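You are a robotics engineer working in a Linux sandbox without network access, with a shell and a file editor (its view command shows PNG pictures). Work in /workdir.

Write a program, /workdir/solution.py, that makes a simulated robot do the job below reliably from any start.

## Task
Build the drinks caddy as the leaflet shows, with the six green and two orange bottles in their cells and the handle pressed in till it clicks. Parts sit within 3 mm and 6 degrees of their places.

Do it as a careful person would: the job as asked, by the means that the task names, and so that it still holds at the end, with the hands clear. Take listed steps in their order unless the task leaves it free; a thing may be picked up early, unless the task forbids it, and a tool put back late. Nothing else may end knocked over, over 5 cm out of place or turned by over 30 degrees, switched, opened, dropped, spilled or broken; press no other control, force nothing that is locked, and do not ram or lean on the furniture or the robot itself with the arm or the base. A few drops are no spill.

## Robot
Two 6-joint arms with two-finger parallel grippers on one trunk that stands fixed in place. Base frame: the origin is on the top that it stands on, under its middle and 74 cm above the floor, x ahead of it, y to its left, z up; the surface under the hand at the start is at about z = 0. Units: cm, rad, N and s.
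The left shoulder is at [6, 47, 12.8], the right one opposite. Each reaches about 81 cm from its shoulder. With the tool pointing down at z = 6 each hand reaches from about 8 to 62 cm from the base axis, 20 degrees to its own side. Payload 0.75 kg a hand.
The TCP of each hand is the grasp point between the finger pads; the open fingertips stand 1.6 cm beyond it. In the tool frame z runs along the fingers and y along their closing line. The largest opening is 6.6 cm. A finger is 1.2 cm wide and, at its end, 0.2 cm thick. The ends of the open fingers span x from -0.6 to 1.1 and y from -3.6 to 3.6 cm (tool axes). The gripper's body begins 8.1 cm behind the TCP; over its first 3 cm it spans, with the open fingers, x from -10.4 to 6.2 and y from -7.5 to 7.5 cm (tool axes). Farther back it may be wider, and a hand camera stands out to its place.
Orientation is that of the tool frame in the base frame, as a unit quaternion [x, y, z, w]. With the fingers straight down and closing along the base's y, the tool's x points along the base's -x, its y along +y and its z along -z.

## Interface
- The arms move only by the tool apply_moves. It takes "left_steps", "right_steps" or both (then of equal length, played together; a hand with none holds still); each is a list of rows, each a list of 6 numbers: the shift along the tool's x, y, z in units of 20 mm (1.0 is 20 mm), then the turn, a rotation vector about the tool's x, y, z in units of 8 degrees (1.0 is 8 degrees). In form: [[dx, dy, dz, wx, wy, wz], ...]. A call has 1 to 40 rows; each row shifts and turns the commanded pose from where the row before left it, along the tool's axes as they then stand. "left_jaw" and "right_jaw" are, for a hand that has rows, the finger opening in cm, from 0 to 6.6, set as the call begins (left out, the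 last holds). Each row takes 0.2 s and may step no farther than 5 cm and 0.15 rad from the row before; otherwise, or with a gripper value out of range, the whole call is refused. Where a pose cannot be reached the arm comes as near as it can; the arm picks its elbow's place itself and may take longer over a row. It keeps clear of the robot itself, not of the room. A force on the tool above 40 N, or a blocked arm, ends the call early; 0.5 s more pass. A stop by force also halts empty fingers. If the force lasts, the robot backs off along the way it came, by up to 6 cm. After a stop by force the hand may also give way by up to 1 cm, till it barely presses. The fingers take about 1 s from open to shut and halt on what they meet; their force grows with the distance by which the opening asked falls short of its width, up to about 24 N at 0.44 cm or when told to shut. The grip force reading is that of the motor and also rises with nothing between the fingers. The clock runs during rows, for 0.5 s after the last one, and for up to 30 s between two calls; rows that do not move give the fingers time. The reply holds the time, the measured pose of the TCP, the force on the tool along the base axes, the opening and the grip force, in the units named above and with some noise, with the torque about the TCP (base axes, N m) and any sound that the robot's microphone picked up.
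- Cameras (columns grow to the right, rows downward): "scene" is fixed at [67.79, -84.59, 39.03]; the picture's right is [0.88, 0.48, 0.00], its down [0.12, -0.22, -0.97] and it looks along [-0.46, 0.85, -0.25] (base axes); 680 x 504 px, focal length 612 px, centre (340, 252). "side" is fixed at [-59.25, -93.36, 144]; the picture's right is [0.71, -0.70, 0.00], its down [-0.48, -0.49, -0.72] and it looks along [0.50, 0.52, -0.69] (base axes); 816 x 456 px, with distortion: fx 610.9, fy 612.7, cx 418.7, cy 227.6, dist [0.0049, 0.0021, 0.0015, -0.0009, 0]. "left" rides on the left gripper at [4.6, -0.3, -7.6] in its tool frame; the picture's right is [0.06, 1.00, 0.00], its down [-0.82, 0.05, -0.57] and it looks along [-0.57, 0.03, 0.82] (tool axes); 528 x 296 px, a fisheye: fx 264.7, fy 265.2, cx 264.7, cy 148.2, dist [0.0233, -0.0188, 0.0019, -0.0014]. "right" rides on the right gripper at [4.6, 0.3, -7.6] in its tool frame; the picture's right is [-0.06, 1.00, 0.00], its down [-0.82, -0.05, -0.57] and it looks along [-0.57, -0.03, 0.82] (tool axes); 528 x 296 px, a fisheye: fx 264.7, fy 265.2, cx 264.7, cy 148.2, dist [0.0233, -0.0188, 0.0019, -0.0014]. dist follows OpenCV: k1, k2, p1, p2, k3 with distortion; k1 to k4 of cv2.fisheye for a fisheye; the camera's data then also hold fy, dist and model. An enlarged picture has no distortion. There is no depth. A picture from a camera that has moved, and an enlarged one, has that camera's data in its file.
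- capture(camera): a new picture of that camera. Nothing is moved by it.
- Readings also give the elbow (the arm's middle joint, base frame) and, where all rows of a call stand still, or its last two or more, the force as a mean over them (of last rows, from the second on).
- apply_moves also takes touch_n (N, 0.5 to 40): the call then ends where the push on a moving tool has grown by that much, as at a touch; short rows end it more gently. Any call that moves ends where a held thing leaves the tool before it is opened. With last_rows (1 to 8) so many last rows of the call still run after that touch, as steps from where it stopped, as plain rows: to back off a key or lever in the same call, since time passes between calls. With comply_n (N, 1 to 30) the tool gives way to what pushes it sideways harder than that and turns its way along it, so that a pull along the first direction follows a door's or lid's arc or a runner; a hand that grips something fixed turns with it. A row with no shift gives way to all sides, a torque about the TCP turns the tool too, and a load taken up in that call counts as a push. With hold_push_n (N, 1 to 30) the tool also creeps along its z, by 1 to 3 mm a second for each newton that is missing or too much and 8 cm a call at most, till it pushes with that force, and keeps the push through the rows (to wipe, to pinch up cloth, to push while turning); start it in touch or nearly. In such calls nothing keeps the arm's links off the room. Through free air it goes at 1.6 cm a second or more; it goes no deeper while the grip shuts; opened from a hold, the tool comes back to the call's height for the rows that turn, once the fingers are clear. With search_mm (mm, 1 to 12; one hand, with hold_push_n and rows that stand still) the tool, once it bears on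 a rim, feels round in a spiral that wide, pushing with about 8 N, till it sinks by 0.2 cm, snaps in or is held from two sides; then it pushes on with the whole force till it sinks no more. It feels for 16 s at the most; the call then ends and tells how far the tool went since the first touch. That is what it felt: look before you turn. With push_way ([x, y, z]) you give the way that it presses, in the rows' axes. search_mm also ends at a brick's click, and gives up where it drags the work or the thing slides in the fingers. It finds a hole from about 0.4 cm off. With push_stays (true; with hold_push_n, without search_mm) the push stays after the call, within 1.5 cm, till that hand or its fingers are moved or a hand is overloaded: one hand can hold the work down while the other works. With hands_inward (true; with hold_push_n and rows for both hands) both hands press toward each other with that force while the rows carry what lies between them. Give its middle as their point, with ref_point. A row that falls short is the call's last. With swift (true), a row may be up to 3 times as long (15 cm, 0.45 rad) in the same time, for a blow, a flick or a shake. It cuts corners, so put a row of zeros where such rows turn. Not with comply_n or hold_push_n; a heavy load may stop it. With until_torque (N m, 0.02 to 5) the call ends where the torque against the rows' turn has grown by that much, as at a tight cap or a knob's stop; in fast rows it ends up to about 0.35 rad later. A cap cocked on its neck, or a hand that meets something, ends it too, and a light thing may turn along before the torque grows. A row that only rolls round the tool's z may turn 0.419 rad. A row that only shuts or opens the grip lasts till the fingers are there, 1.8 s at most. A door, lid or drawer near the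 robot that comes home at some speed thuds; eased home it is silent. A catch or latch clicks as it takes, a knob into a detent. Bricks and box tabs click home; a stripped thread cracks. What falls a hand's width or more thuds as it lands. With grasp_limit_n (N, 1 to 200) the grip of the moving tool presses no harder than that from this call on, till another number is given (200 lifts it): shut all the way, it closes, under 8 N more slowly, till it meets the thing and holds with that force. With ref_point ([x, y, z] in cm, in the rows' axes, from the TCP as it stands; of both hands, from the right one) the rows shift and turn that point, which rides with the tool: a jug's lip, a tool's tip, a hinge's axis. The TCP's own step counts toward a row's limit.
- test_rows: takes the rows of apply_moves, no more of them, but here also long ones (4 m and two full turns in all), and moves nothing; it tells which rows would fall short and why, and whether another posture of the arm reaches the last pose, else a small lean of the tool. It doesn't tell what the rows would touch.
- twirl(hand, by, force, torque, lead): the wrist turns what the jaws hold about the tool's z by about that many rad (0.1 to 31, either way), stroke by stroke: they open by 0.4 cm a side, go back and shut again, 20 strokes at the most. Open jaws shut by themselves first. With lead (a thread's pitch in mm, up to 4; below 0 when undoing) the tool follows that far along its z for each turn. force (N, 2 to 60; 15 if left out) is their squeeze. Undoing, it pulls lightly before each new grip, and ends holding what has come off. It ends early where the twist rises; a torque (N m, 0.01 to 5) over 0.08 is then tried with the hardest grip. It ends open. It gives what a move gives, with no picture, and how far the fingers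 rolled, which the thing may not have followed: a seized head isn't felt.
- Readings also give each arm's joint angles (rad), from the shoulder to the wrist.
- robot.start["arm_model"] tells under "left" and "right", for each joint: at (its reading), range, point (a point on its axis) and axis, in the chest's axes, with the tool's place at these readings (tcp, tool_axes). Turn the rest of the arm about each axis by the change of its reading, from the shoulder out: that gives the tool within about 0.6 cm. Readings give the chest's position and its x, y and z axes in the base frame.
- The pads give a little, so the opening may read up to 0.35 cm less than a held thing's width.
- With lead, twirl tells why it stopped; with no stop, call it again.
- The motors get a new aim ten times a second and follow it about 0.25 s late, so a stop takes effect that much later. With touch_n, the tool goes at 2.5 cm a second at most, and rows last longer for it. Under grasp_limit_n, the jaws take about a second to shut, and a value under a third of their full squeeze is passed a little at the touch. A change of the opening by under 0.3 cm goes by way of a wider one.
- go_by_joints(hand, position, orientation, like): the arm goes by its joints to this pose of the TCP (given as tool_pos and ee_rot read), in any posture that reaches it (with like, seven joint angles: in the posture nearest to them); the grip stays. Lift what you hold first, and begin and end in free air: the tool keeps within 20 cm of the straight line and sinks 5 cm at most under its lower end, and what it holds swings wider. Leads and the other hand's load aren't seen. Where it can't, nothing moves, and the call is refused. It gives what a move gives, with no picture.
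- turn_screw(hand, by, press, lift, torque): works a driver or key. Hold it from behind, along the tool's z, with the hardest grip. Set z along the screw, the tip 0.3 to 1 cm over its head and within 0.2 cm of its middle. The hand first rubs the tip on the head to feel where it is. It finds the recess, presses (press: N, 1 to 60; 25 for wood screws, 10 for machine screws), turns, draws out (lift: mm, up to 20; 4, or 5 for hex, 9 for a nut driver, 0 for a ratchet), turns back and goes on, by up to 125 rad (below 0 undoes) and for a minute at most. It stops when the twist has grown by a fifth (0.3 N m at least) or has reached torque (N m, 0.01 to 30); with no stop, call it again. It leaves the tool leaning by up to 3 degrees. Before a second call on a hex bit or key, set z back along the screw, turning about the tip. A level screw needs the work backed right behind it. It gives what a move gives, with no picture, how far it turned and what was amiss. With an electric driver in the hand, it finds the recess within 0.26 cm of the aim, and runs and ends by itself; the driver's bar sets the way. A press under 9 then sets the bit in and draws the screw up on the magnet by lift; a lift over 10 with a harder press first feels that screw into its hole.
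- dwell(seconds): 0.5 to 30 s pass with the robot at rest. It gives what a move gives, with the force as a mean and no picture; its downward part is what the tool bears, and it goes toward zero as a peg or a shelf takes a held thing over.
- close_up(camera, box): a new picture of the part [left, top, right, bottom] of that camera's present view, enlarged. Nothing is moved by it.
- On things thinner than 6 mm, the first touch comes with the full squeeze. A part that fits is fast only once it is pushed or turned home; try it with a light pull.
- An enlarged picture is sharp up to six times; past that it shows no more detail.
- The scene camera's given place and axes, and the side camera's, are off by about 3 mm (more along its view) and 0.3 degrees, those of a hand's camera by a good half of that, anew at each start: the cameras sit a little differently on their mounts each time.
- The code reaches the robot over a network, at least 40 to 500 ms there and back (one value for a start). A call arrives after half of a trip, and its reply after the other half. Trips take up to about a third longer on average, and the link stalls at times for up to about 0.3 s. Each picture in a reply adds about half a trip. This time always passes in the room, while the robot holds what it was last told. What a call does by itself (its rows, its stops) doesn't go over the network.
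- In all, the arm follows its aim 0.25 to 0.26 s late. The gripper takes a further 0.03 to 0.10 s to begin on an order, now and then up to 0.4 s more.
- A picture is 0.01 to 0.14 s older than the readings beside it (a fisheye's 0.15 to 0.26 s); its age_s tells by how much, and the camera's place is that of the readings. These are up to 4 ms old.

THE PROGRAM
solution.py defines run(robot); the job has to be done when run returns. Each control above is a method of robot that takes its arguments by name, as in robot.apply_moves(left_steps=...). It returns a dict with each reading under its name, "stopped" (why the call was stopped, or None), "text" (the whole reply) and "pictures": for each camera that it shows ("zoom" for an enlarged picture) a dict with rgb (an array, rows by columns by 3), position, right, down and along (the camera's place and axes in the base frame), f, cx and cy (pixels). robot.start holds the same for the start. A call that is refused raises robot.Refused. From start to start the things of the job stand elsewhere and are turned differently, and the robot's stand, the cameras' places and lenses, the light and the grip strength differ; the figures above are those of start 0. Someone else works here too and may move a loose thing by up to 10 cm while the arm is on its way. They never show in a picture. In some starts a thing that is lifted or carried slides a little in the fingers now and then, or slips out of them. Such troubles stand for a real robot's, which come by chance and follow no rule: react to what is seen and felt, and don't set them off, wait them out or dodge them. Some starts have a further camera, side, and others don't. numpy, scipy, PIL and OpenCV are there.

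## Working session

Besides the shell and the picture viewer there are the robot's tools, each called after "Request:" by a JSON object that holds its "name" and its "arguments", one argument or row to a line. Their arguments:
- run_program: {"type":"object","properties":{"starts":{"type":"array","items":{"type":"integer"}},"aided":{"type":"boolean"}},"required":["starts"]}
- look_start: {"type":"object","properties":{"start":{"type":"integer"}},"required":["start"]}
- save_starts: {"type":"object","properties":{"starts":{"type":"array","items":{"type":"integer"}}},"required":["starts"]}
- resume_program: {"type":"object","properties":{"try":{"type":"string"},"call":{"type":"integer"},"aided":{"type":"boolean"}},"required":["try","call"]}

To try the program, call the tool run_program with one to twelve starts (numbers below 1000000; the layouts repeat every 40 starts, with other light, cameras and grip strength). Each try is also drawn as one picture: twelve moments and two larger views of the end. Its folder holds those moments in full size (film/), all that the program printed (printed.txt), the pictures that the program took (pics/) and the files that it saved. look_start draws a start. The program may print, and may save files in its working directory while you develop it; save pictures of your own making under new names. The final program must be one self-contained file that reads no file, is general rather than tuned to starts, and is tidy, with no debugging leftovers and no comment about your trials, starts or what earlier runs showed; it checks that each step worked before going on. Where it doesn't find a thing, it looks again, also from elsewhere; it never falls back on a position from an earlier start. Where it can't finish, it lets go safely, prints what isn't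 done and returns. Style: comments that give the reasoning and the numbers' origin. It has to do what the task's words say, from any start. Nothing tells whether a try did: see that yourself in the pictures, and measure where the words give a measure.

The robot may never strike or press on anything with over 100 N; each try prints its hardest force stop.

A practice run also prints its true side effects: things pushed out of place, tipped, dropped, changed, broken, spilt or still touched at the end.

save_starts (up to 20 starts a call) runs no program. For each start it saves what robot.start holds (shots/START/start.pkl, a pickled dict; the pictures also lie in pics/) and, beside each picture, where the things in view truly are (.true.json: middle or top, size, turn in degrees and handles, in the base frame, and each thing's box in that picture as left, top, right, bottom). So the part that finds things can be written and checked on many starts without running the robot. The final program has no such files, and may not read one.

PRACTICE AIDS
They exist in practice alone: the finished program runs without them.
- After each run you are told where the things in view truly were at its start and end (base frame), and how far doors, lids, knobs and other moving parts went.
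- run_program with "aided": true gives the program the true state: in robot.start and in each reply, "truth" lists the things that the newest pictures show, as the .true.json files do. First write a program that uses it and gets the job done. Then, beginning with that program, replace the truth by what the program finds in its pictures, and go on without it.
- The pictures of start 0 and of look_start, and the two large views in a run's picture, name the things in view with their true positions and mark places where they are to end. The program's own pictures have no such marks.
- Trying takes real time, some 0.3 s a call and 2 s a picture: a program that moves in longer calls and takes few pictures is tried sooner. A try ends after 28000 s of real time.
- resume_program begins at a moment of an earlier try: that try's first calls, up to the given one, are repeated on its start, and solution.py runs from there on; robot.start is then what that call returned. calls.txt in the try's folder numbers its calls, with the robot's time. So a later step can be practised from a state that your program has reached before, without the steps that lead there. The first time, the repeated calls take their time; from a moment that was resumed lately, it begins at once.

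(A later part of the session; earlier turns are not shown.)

```bash
cd /workdir && sed -n 183,200p src/b_shapes.py; cat dev/ov.py dev/common.py dev/mstat.py dev/plansim.py; ls runs runs/013_start1 | head -40
```

```text
        ray = points - eye + 1e-9
        flat = (ray[:, :2] ** 2).sum(1)[:, None]
        nearest = -(ray[:, :2] @ eye[:2])[:, None] / flat
        chord = nearest ** 2 - (eye[:2] @ eye[:2] - (radius - shrink) ** 2) / flat
        half = np.sqrt(np.maximum(chord, 0))
        lower, upper = (foot + shrink - eye[2]) / ray[:, 2:], (top - shrink - eye[2]) / ray[:, 2:]
        enter = np.maximum(nearest - half, np.minimum(lower, upper))
        leave = np.minimum(nearest + half, np.maximum(lower, upper))
        return ((enter < leave) & (leave > 0) & (enter < 1 - spare / norm(ray, axis=1)[:, None])).any(1)


def caddy_shape():
    """An open box, 25 x 12.2 inside, with pairs of ribs for the dividers and a socket at each end."""
    boxes = [box((-13.3, 13.3), (-6.9, 6.9), (FLOOR - BOARD, FLOOR), "brown")]
    wall = (FLOOR, RIM)
    for s in (-1, 1):
        boxes += [box((-13.3, 13.3), (6.1 * s, 6.9 * s), wall, "brown"),
                  box((12.5 * s, 13.3 * s), (-6.1, 6.1), wall, "brown"),
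"""ov.py RUN cols width call...: draws the estimate recorded at each call on the pictures taken just before"""
from common import *
L=load_run(sys.argv[1]);Kp=pickle.load(open(sys.argv[1]+'/kept.pkl','rb'))
class R: start=dict(L[0][2],pictures={k:with_rgb(v) for k,v in L[0][2]['pictures'].items()})
w=World(R);ims=[]
for c in map(int,sys.argv[4:]):
    st=[k for k in Kp if k[1]=='state' and k[0]>=c][0];c=st[0]
    for t,(n,kn,P) in zip(w.things,st[3]):
        t.put(P,evenly(0,0))
        if not kn: t.put(pose((0,0,-999)),evenly(0,0))
    i=c
    while L[i-1][2]['pictures']: i-=1
    for i in range(i,c+1):
        p=with_rgb(list(L[i][2]['pictures'].values())[0]);im=p['rgb'][...,::-1].copy();C=st[4][L[i][1]['camera']]
        for t in w.known([w.leaflet]): draw(im,Lens(p),t.shape,inverse(C)@t.pose,lambda P:w.hidden(C[:3,3],apply(t.pose,P),st[5],[t]))
        ms=[k for k in Kp if k[0]==c and k[1]=='match' and k[2]==L[i][1]['camera']]
        cv2.putText(im,'%d '%i+' '.join('%s%.2f/%d'%(k[3][0],k[4],k[5]) for k in ms[::2]),(4,24),0,im.shape[1]/800,(0,255,255),2);ims.append(im)
mont(ims,'view/a.png',int(sys.argv[2]),int(sys.argv[3]))
import sys,os,glob,json,pickle,time
sys.path.insert(0,'/workdir/dev')
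for _f in sorted(glob.glob('/workdir/src/*.py')): exec(compile(open(_f).read(),_f,'exec'))
def note(*a): pass
def keep(*a): pass
from mont import mont
np.set_printoptions(precision=2,suppress=True,linewidth=170)
def load_run(d):
    L=pickle.load(open(d+'/log.pkl','rb'));fs=sorted(glob.glob(d+'/pics/*.png'),key=lambda f:int(os.path.basename(f).split('_')[0]))
    for c,p in L[0][2]['pictures'].items(): p['file']=f'{d}/pics/000_{c}.png'
    fs=[f for f in fs if not os.path.basename(f).startswith('000_')];k=0
    for n,a,r in L[1:]:
        for c,p in r['pictures'].items():
            if k<len(fs):
                assert fs[k].endswith(c+'.png'),(fs[k],c);p['file']=fs[k]
            k+=1
    return L
def with_rgb(p):
    p=dict(p);p['rgb']=np.ascontiguousarray(cv2.imread(p['file'])[...,::-1]);return p
def cam_pose(p):
    U,_,V=np.linalg.svd(np.c_[p['right'],p['down'],p['along']]);return pose(p['position'],U@V)
nothing=lambda P:np.zeros(len(P),bool)
def draw(im,lens,shape,placed,hidden=nothing,col=(255,0,255),k=1):
    t=Trace(lens,shape,placed,hidden,4.0)
    for p in t.pixels: cv2.circle(im,tuple(np.rint(((p+.5)*k-.5)*16).astype(int)),8,col,-1,cv2.LINE_AA,4)
import sys,re,numpy as np,collections
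np.set_printoptions(precision=2,suppress=True,linewidth=170)
D=collections.defaultdict(list)
for f in sys.argv[1:]:
    last=None
    for l in open(f+'/notes.txt'):
        if 'MOVE' in l: name=l.split()[2].replace('orange','green');k=0;last=None
        m=re.search(r'(lower \S+|miss) \[([^\]]*)\]',l)
        if m:
            v=np.array(m.group(2).split(),float)
            if m.group(1)=='miss':
                if last is not None: D[name,k,'change'].append(v-last)
                D[name,k,'miss'].append(v*[1,1,0,1,1,1]);k+=1
            last=v
for k in sorted(D): A=np.array(D[k]);print(k,len(A),'rms',np.sqrt((A**2).mean(0)),'max',abs(A).max(0))
"""Runs the planning on an ideal robot with true places (no vision, no physics)."""
from surv import *
import common
class Ideal:
    def __init__(s,n):
        s.start=pickle.load(open(f'shots/{n}/start.pkl','rb'));s.rows=0
def send(self,commands):
    self.robot.rows+=len(commands)+3;self.command=commands[-1];return {'text':''}
def play(self,path,free=True):
    T=self.kinematics.chain(np.vstack([self.tool.angles,path]))[0];st=np.array([twist_of(x) for x in inverse(T[:-1])@T[1:]])
    assert norm(st[:,:3],axis=1).max()<4.3 and norm(st[:,3:],axis=1).max()<.125
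    self.send(list(path));self.tool.read(path[-1]);self.width=self.opening or self.width;return {'text':''}
def jaws(self,o): self.opening=o;self.width=o or B.cur.handling.width
Arm.send=send;Arm.play=play;Arm.set_jaws=jaws
common.refine=common.track=lambda *a,**k:1.
class B(Builder):
    def views_of(s,*a,**k): return []
    def survey(s):
        w=s.world;put_truth(w,s.T);w.leaflet.put(flat_pose(*s.leaf,0),standing(0,0))
    def carry_out(s,m):
        B.cur=m.part;s.out.append('%s%s%d:%.0f'%(m.part.name[0] if m.seat.parent else '>',m.arm.side[0].upper(),round(np.degrees(np.arcsin(m.grip[0,2]))),m.cost));super().carry_out(m)
if __name__=='__main__':
  for n in map(int,[a for a in sys.argv[1:] if a!='-v']):
    N=[];common.note=print if '-v' in sys.argv else lambda *a:N.append(a)
    r=Ideal(n);b=B(r);b.T=truth(n);b.out=[];t=time.time()
    put_truth(b.world,b.T);P=np.vstack([x.points() for x in [b.world.long,b.world.rack]]);S=b.world.stand.points()
    y=max(38,P[:,1].max()-12);b.leaf=(max(66,P[:,0].max()+12,S[S[:,1]>y-23][:,0].max(initial=0)+11),y)
    try: b.build();res='ok'
    except Trouble as e: res='FAIL '+str(e)
    print(n,res,' '.join(b.out),'| %ds cpu %ds'%(r.rows*.2,time.time()-t),'gap %.1f'%min([a[-1] for a in N if a[0]=='  route']+[9]),'look %.2f'%min([a[-1] for a in N if a[0]=='  lookouts']+[9]),flush=True)
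runs:
002_start1
005_start0
006_start0
006_start10
006_start9
010_start42
010_start44
010_start46
010_start52
010_start54
010_start57
010_start63
010_start71
012_start0
012_start1
012_start6
013_start0
013_start1
013_start6
014_start6
015_start6

runs/013_start1:
calls.txt
film
film.png
kept.pkl
log.pkl
notes.txt
pics
printed.txt
solution.py
```

```bash
cd /workdir && export OMP_NUM_THREADS=1 && python3 dev/ov.py runs/013_start1 3 440 369 389 431 491; grep -n "MOVE" runs/013_start1/notes.txt
```

```text
25:[30] MOVE long divider left 0.38 [39.13 34.15] [27.98  3.82] [0.  0.  3.2] [ 0.  0. -1.]
64:[67] MOVE short divider left 0.62 [27.2 35.6] [28.15 -2.57] [3.  0.  4.8] [-0.17  0.   -0.98]
103:[104] MOVE short divider left 0.64 [32.88 34.79] [27.63  3.66] [3.  0.  4.8] [-0.17  0.   -0.98]
144:[142] MOVE short divider left 0.65 [20.73 36.14] [27.38 10.03] [-3.   0.   4.8] [ 0.17  0.   -0.98]
183:[181] MOVE green bottle right 2.01 [ 21.75 -39.69] [23.98 13.11] [ 0.   0.  14.6] [ 0.64  0.   -0.77]
226:[217] MOVE green bottle right 1.03 [ 36.65 -31.3 ] [30.62  6.99] [ 0.   0.  14.6] [ 0.5   0.   -0.87]
268:[256] MOVE green bottle right 1.09 [  4.4  -18.65] [24.24  6.6 ] [ 0.   0.  14.6] [ 0.5   0.   -0.87]
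309:[292] MOVE green bottle right 0.48 [ 52.51 -23.21] [30.94  0.37] [ 0.   0.  14.6] [ 0.34  0.   -0.94]
350:[332] MOVE green bottle right 0.17 [  7.77 -31.87] [24.56  0.13] [ 0.   0.  14.6] [ 0.17  0.   -0.98]
391:[371] MOVE green bottle left 2.22 [ 16.59 -16.71] [30.59 13.11] [ 0.   0.  14.6] [ 0.5   0.   -0.87]
434:[410] MOVE orange bottle right 0.19 [ 42.47 -22.86] [31.25 -6.03] [ 0.   0.  14.6] [ 0.17  0.   -0.98]
476:[451] MOVE orange bottle right 0.08 [ 28.08 -17.27] [24.95 -6.14] [ 0.   0.  14.6] [ 0.  0. -1.]
520:[493] MOVE handle right 2.32 [43.46 -0.47] [27.75  3.46] [ 0.    0.   19.45] [ 0.64  0.   -0.77]
```

View /workdir/view/a.png

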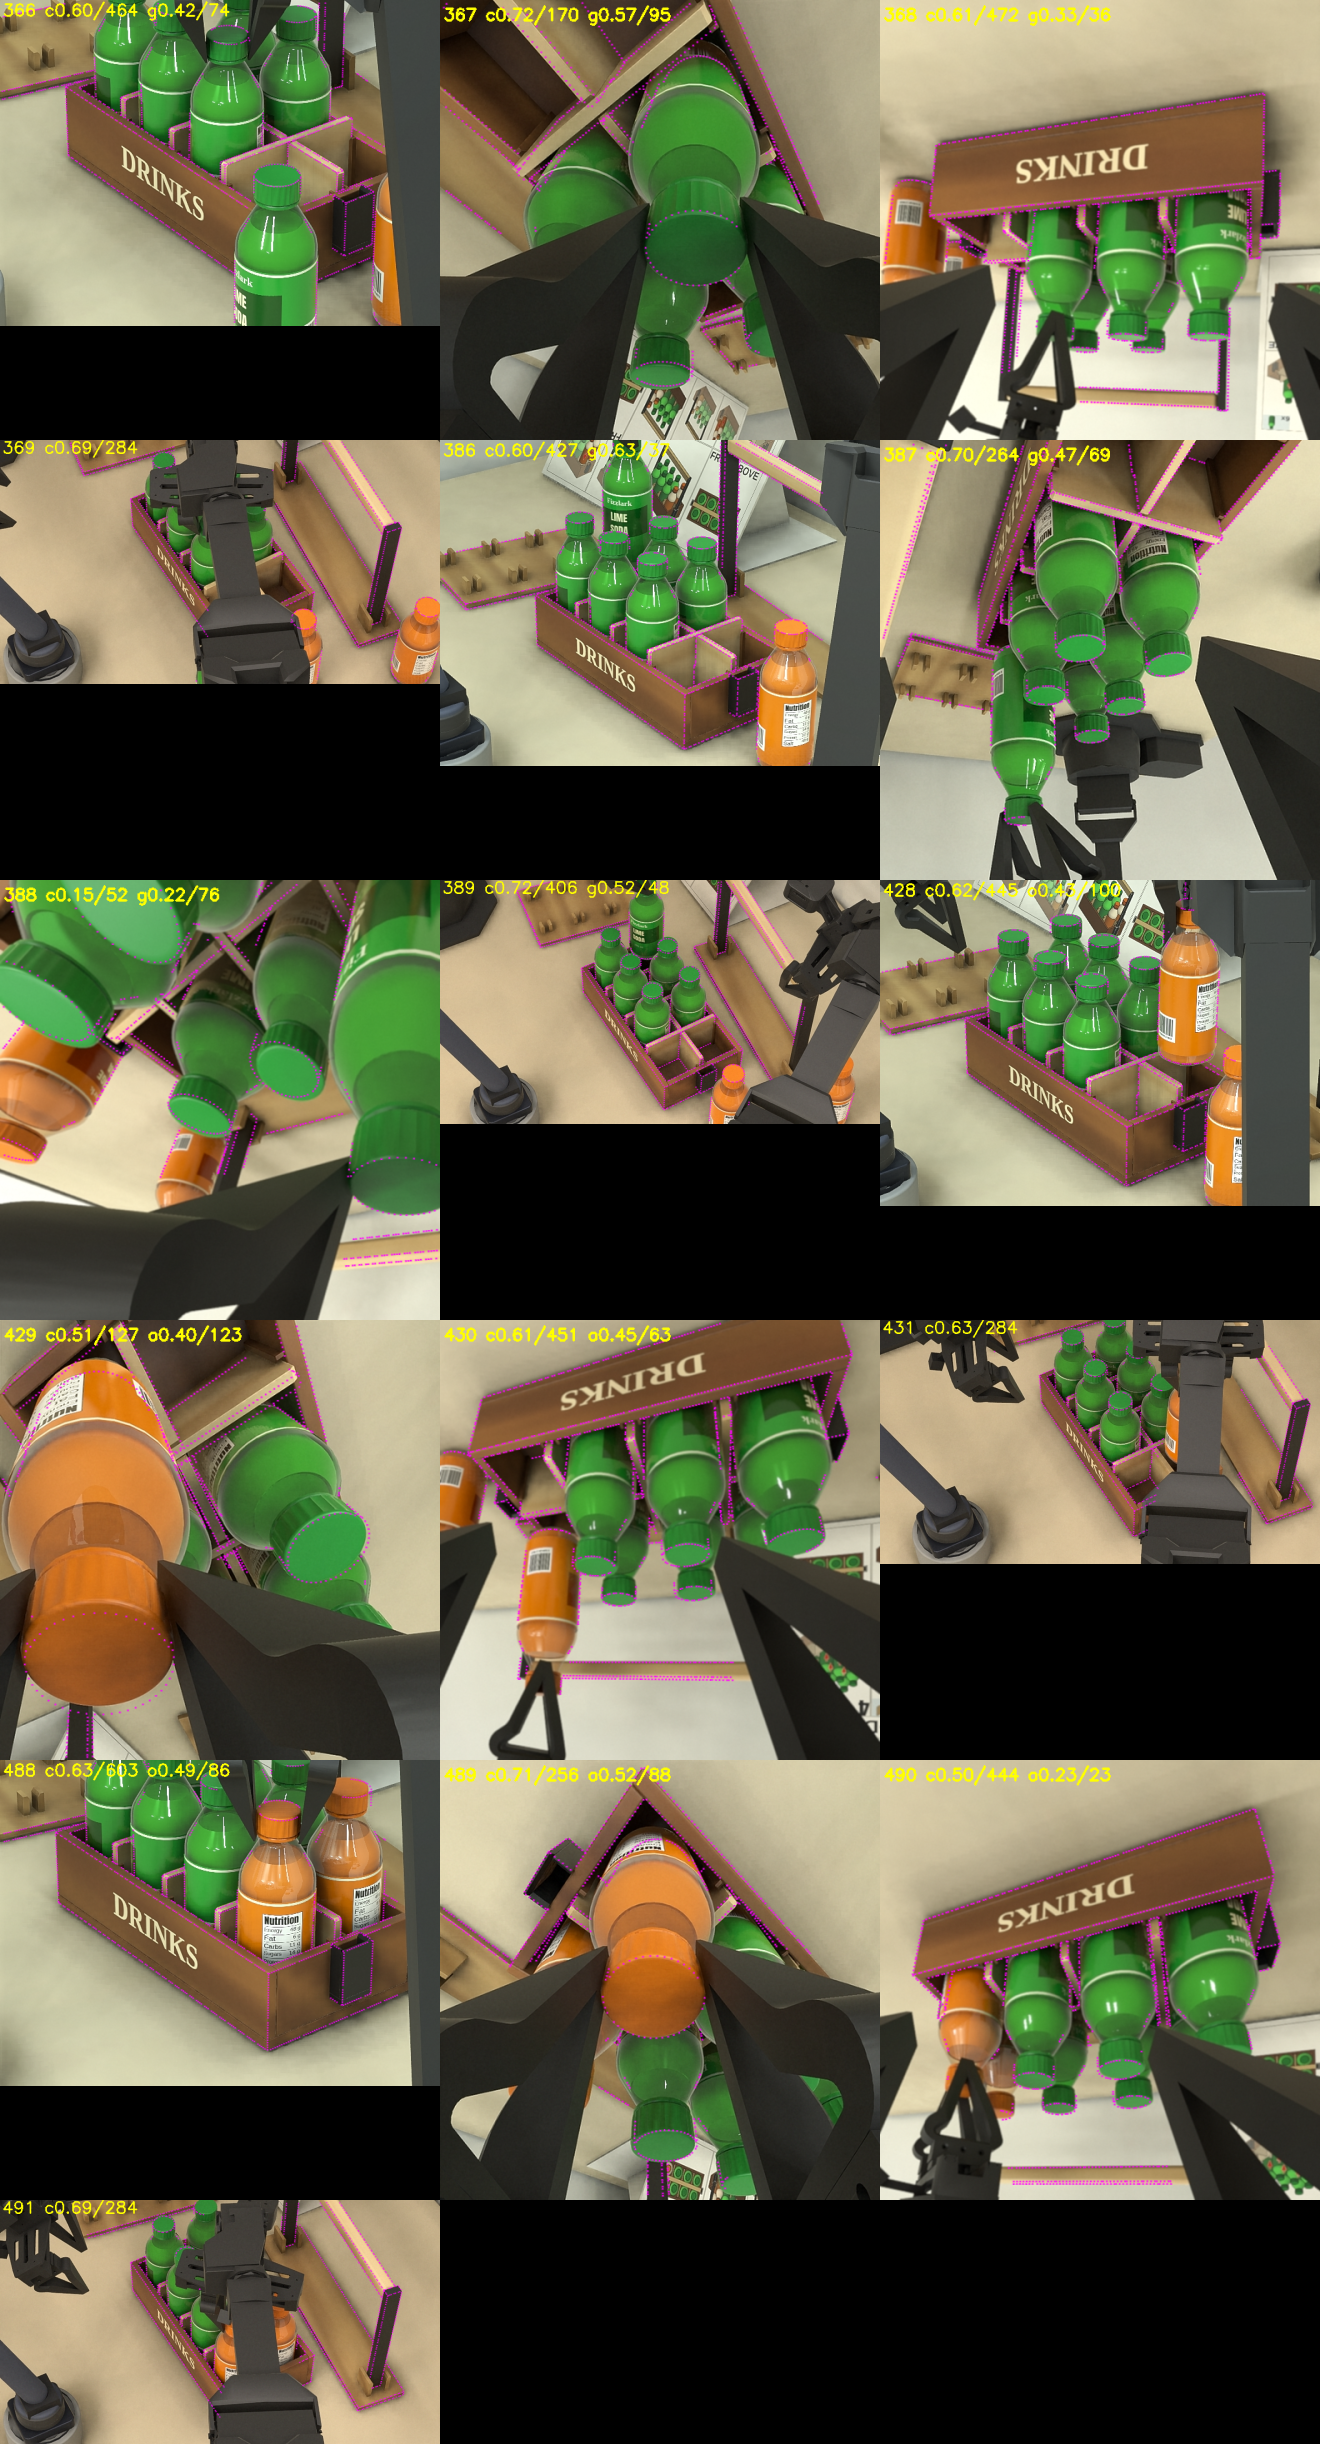

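```bash
cd /workdir && sed -n 350,435p runs/013_start1/notes.txt | cut -c1-170
```

```text
[332] MOVE green bottle right 0.17 [  7.77 -31.87] [24.56  0.13] [ 0.   0.  14.6] [ 0.17  0.   -0.98]
[332]   lookouts 31 0.13
[332]   route right 1 65.47 63.77 [2.79 3.3 ] 2.79
[336]   track green bottle 0.03 0.45
[336]   track green bottle 1.00 0.45
[338]   settle [-0.03 -0.03  0.09] [-0.04 -0.17  0.15]
[339] grip green bottle 2.99 [ 0.03  0.   -0.09  0.    0.   -0.  ] [-0.01  0.06 -0.14 -0.    0.   -0.  ]
[340]   route right 3 112.57 75.98 [2.92 1.08] 1.08
[345]   track caddy 0.03 0.65
[345]   track caddy 1.50 0.65
[345]   track green bottle 0.05 0.57
[345]   track green bottle 0.80 0.54
[345]   miss [-0.17  0.16  9.59 -0.24  0.27 -0.05] hold [ 0.08  0.06  0.13  0.01  0.38 -0.  ]
[346]   lower 9.20 [ 0.1   0.08  9.21  0.12 -0.2   0.04] [ 1.5  6.7 -0.6] []
[347]   lower 8.00 [ 0.12  0.04  7.97  0.1  -0.2   0.16] [ 3.4 10.7  0.8] []
[351]   track caddy 0.01 0.65
[351]   track caddy 1.50 0.64
[351]   track green bottle 0.05 0.54
[351]   track green bottle 0.80 0.52
[351]   miss [ 0.    0.01  7.96 -0.22 -0.25  0.11] hold [ 0.11  0.09  0.11  0.27  0.25 -0.05]
[352]   lower 7.40 [ 0.01  0.06  7.29 -0.1  -0.06  0.08] [-0.3 -0.1 -0.7] []
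[353]   lower 6.50 [-0.08 -0.12  6.35  0.12  0.09  0.03] [ 4.5 10.1  0.7] []
[354]   lower 5.70 [-0.22 -0.13  5.65 -0.09  0.2   0.07] [ 1.4  2.2 -2.8] []
[355]   lower 4.90 [-0.02 -0.16  4.85 -0.24  0.16 -0.04] [ 3.1  6.9 -2.3] []
[356]   lower 4.10 [-0.22  0.06  4.15  0.06  0.23  0.12] [ 0.3  1.  -3.4] []
[360]   track caddy 0.10 0.62
[360]   track caddy 1.50 0.61
[360]   track green bottle 0.05 0.47
[360]   track green bottle 0.80 0.42
[360]   miss [-0.14  0.14  4.11  0.65  0.5   0.15] hold [ 0.03  0.07  0.18 -0.24  0.58  0.04]
[361]   lower 3.10 [-0.03 -0.07  3.12 -0.04  0.23  0.16] [ 4.6  9.1 -0.6] []
[362]   lower 2.10 [ 0.   -0.03  2.07 -0.    0.07  0.26] [ 4.9  8.5 -0.3] []
[363]   lower 1.10 [ 0.06 -0.04  1.4  -0.06 -0.02  0.31] [ 2.9  6.1 -0.6] []
[364]   lower -0.20 [ 0.1   0.01  0.07 -0.01 -0.18  0.42] [ 0.2 -2.   3.5] []
[365]   lower -0.60 [ 0.42 -0.    0.1   0.02 -0.86  0.09] [0.9 2.5 9.6] []
[369]   track caddy 0.20 0.63
[369]   track caddy 1.50 0.63
[369]   track green bottle 0.05 0.45
[369]   track green bottle 0.80 0.44
[369]   miss [ 0.84  0.17  0.06  1.11 -2.68 -0.04] hold [-0.    0.06  0.28 -1.26 -1.19  0.23]
[371] costs [2.22] [2.22]
[371] MOVE green bottle left 2.22 [ 16.59 -16.71] [30.59 13.11] [ 0.   0.  14.6] [ 0.5   0.   -0.87]
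[371]   lookouts 20 -0.14
[371]   route right 2 44.88 39.44 [2.94 4.66] 2.94
[372]   route left 3 101.38 61.59 [3.81 3.19] 3.10
[375]   track green bottle 0.03 0.52
[375]   track green bottle 1.00 0.50
[377]   settle [-0.03  0.07  0.  ] [ 0.12 -0.06 -0.  ]
[378] grip green bottle 2.99 [ 0.03 -0.    0.   -0.    0.    0.  ] [ 0.14 -0.13 -0.03  0.    0.   -0.  ]
[379]   route left 3 137.14 53.52 [2.8  1.09] 1.09
[383]   track caddy 0.03 0.66
[383]   track caddy 1.50 0.66
[383]   track green bottle 0.05 0.56
[383]   track green bottle 0.80 0.56
[383]   miss [-0.63 -0.24  9.05 -0.6   0.4  -0.11] hold [ 0.23 -0.02  0.16  0.62  0.03 -0.36]
[384]   lower 9.20 [-0.21  0.23  8.91  0.2   0.13 -0.15] [-2.5  4.7 -5.9] []
[385]   lower 8.00 [-0.07  0.11  7.96 -0.11 -0.08 -0.05] [ 0.6 -0.1  0.4] []
[389]   track caddy 0.01 0.64
[389]   track caddy 1.50 0.64
[389]   track green bottle 0.05 0.41
[389]   track green bottle 0.80 0.52
[389]   miss [-0.04  0.14  7.96  0.34 -0.01 -0.2 ] hold [ 0.75 -0.01  0.71 -0.3   1.32  0.18]
[390]   lower 7.40 [-0.08  0.01  7.29 -0.02  0.04  0.24] [-2.  -0.1 -0.4] []
[391]   lower 6.50 [ 0.13  0.1   6.39  0.19 -0.28  0.33] [ 1.7 -0.7 -0.4] []
[392]   lower 5.70 [ 0.03  0.1   5.36  0.23 -0.17  0.16] [ 0.6 -0.5 -1.2] []
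[393]   lower 4.90 [-0.06 -0.03  4.78 -0.05  0.12  0.03] [-0.8 -0.9 -1. ] []
[394]   lower 4.10 [ 0.03  0.04  3.95  0.03 -0.13  0.07] [ 0.4 -1.5  0. ] []
[398]   track caddy 0.10 0.66
[398]   track caddy 1.50 0.66
[398]   track green bottle 0.05 0.50
[398]   track green bottle 0.80 0.48
[398]   miss [-0.06  0.08  3.88  0.41  0.39 -0.05] hold [ 0.7  -0.03  0.79 -0.41  1.76  0.24]
[399]   lower 3.10 [ 0.04  0.09  2.99  0.11 -0.04  0.28] [ 3.6 -5.4 -1.5] []
[400]   lower 2.10 [ 0.01  0.1   2.09  0.13 -0.05  0.33] [ 0.  -0.2  1.3] []
[401]   lower 1.10 [ 0.03  0.14  1.1   0.22 -0.04  0.53] [-0.6  0.1  0.1] []
[402]   lower -0.20 [ 0.26  0.11 -0.07  0.08 -0.41  0.16] [-1.2 -1.7  3.5] []
[403]   lower -0.60 [ 0.42  0.04 -0.07  0.11 -0.78  0.04] [0.  0.  6.6] []
[404]   lower -0.90 [ 0.6  -0.03 -0.07 -0.04 -1.35 -0.16] [-1.1  0.6 10.8] []
[408]   track caddy 0.20 0.65
[408]   track caddy 1.50 0.66
[408]   track green bottle 0.05 0.49
[408]   track green bottle 0.80 0.53
[408]   miss [ 0.19  0.04 -0.01  0.24  0.33 -0.17] hold [ 0.73 -0.    0.77 -0.66  3.54  0.39]
[410] costs [0.04 0.1 ] [0.16 0.04]
[410] MOVE orange bottle right 0.19 [ 42.47 -22.86] [31.25 -6.03] [ 0.   0.  14.6] [ 0.17  0.   -0.98]
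[410]   lookouts 43 -0.04
```

```bash
cd /workdir && cat dev/pics.py dev/dims.py; python3 dev/pics.py runs/013_start1 2 700 429 430 412 413 ; sed -n 434,445p runs/013_start1/notes.txt | cut -c1-150; sed -n 408,425p runs/013_start1/calls.txt | cut -c1-150
```

```text
"""pics.py RUN cols width call..."""
from common import *
L=load_run(sys.argv[1]);F=[list(L[int(i)][2]['pictures'].values())[0]['file'] for i in sys.argv[4:] if L[int(i)][2]['pictures']]
mont(F,'view/a.png',int(sys.argv[2]),int(sys.argv[3]))
from common import *
def dims(shape,items,fixed,width=2.0,show=True):
    """items: (Picture, placed, hidden). Least squares on every distinct coordinate of the shape's edges."""
    E=shape.edges;keys={};per={}
    for e in np.unique(E.edge):
        i=np.flatnonzero(E.edge==e)[0];per[e]=[]
        for f in(E.face_a[i],E.face_b[i]):
            ax=int(np.abs(f).argmax());v=E.points[i,ax];k=('xyz'[ax],round(float(abs(v)),2),str(E.colour[i]))
            per[e].append((keys.setdefault(k,len(keys)),ax,np.sign(v) if ax<2 else 1))
    n=len(keys)+1;d=np.zeros(n);D=[]
    for pic,pl,hid in items:
        t=Trace(pic.lens,shape,pl,hid,3.0)
        if len(t.pixels)<20: continue
        cl,of=pic.edges_across(t.pixels,t.normals,t.outline,int(6+.3*t.scale.max()),1.0)
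        B=np.zeros((len(cl),n))
        for j,e in enumerate(t.outline.edge):
            for k,ax,s in per[e]: B[j,k]+=s*t.jacobian[j,ax]
        g=sample(pic.rgb,t.pixels[:,None]+t.normals[:,None]*np.array([-2,2])[:,None]).mean(2)
        B[:,-1]=np.tanh(np.log(g[:,0]+5)-np.log(g[:,1]+5))
        D.append([t,cl,of,B,np.zeros(6)])
    for it in range(12):
        H=np.diag([1e8 if k[:2] in fixed else 1/.3**2 for k in keys]+[1.]);b=np.zeros(n);bk=[]
        for t,cl,of,B,tw in D:
            f,tg=nearest_edges(cl,of,t.jacobian@tw+B@d,np.hypot(1,.1*t.scale)*(width if it<4 else 0.8));w=t.weights(f)
            J=t.jacobian;Hi=np.linalg.inv(J.T*w@J+np.diag([1,1,1,400,400,400]));JB=J.T*w@B;Jr=J.T*w@tg
            H+=B.T*w@B-JB.T@Hi@JB;b+=B.T*w@tg-JB.T@Hi@Jr;bk.append((Hi,JB,Jr))
        d=np.linalg.solve(H,b)
        for x,(Hi,JB,Jr) in zip(D,bk): x[4]=Hi@(Jr-JB@d)
    s=np.sqrt(np.diag(np.linalg.inv(H)))
    print('; '.join(f'{k[0]}{k[1]}{k[2][:2]}->{k[1]+d[i]:.3f}({s[i]:.3f})' for k,i in sorted(keys.items())),'| dark bias px %.2f'%d[-1],len(D))
if __name__=='__main__':
    items=[]
    for f in glob.glob('dev/cal_*.pkl'):
        for o in pickle.load(open(f,'rb')):
            if o['sup']>.6: items.append((Picture(with_rgb(o['pic']),o['tint']),o['placed'],nothing))
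    dims(caddy_shape(),items[::2],[('y',6.9),('z',0.0)])
[410] MOVE orange bottle right 0.19 [ 42.47 -22.86] [31.25 -6.03] [ 0.   0.  14.6] [ 0.17  0.   -0.98]
[410]   lookouts 43 -0.04
[410]   route left 1 33.22 32.98 [3.46 5.  ] 3.31
[411]   route right 2 31.17 25.74 [5.  3.3] 3.30
[416]   track orange bottle 0.03 0.40
[416]   track orange bottle 1.00 0.40
[418]   settle [-0.01 -0.01  0.  ] [-0.13  0.07  0.07]
[419] grip orange bottle 3.10 [ 0.01  0.   -0.    0.   -0.   -0.  ] [ 0.08  0.03 -0.09 -0.    0.01 -0.  ]
[420]   route right 3 73.49 29.43 [2.79 1.09] 1.09
[425]   track caddy 0.03 0.60
[425]   track caddy 1.50 0.59
[425]   track orange bottle 0.05 0.42
408 878.3 s close_up
409 882.7 s apply_moves
410 885.0 s apply_moves
411 888.5 s apply_moves
412 893.8 s apply_moves
413 894.0 s close_up
414 894.4 s close_up
415 894.8 s close_up
416 895.2 s close_up
417 897.2 s apply_moves
418 899.0 s apply_moves
419 901.4 s apply_moves
420 903.1 s apply_moves
421 908.9 s apply_moves
422 909.1 s close_up
423 909.5 s close_up
424 909.8 s close_up
425 910.2 s close_up
```

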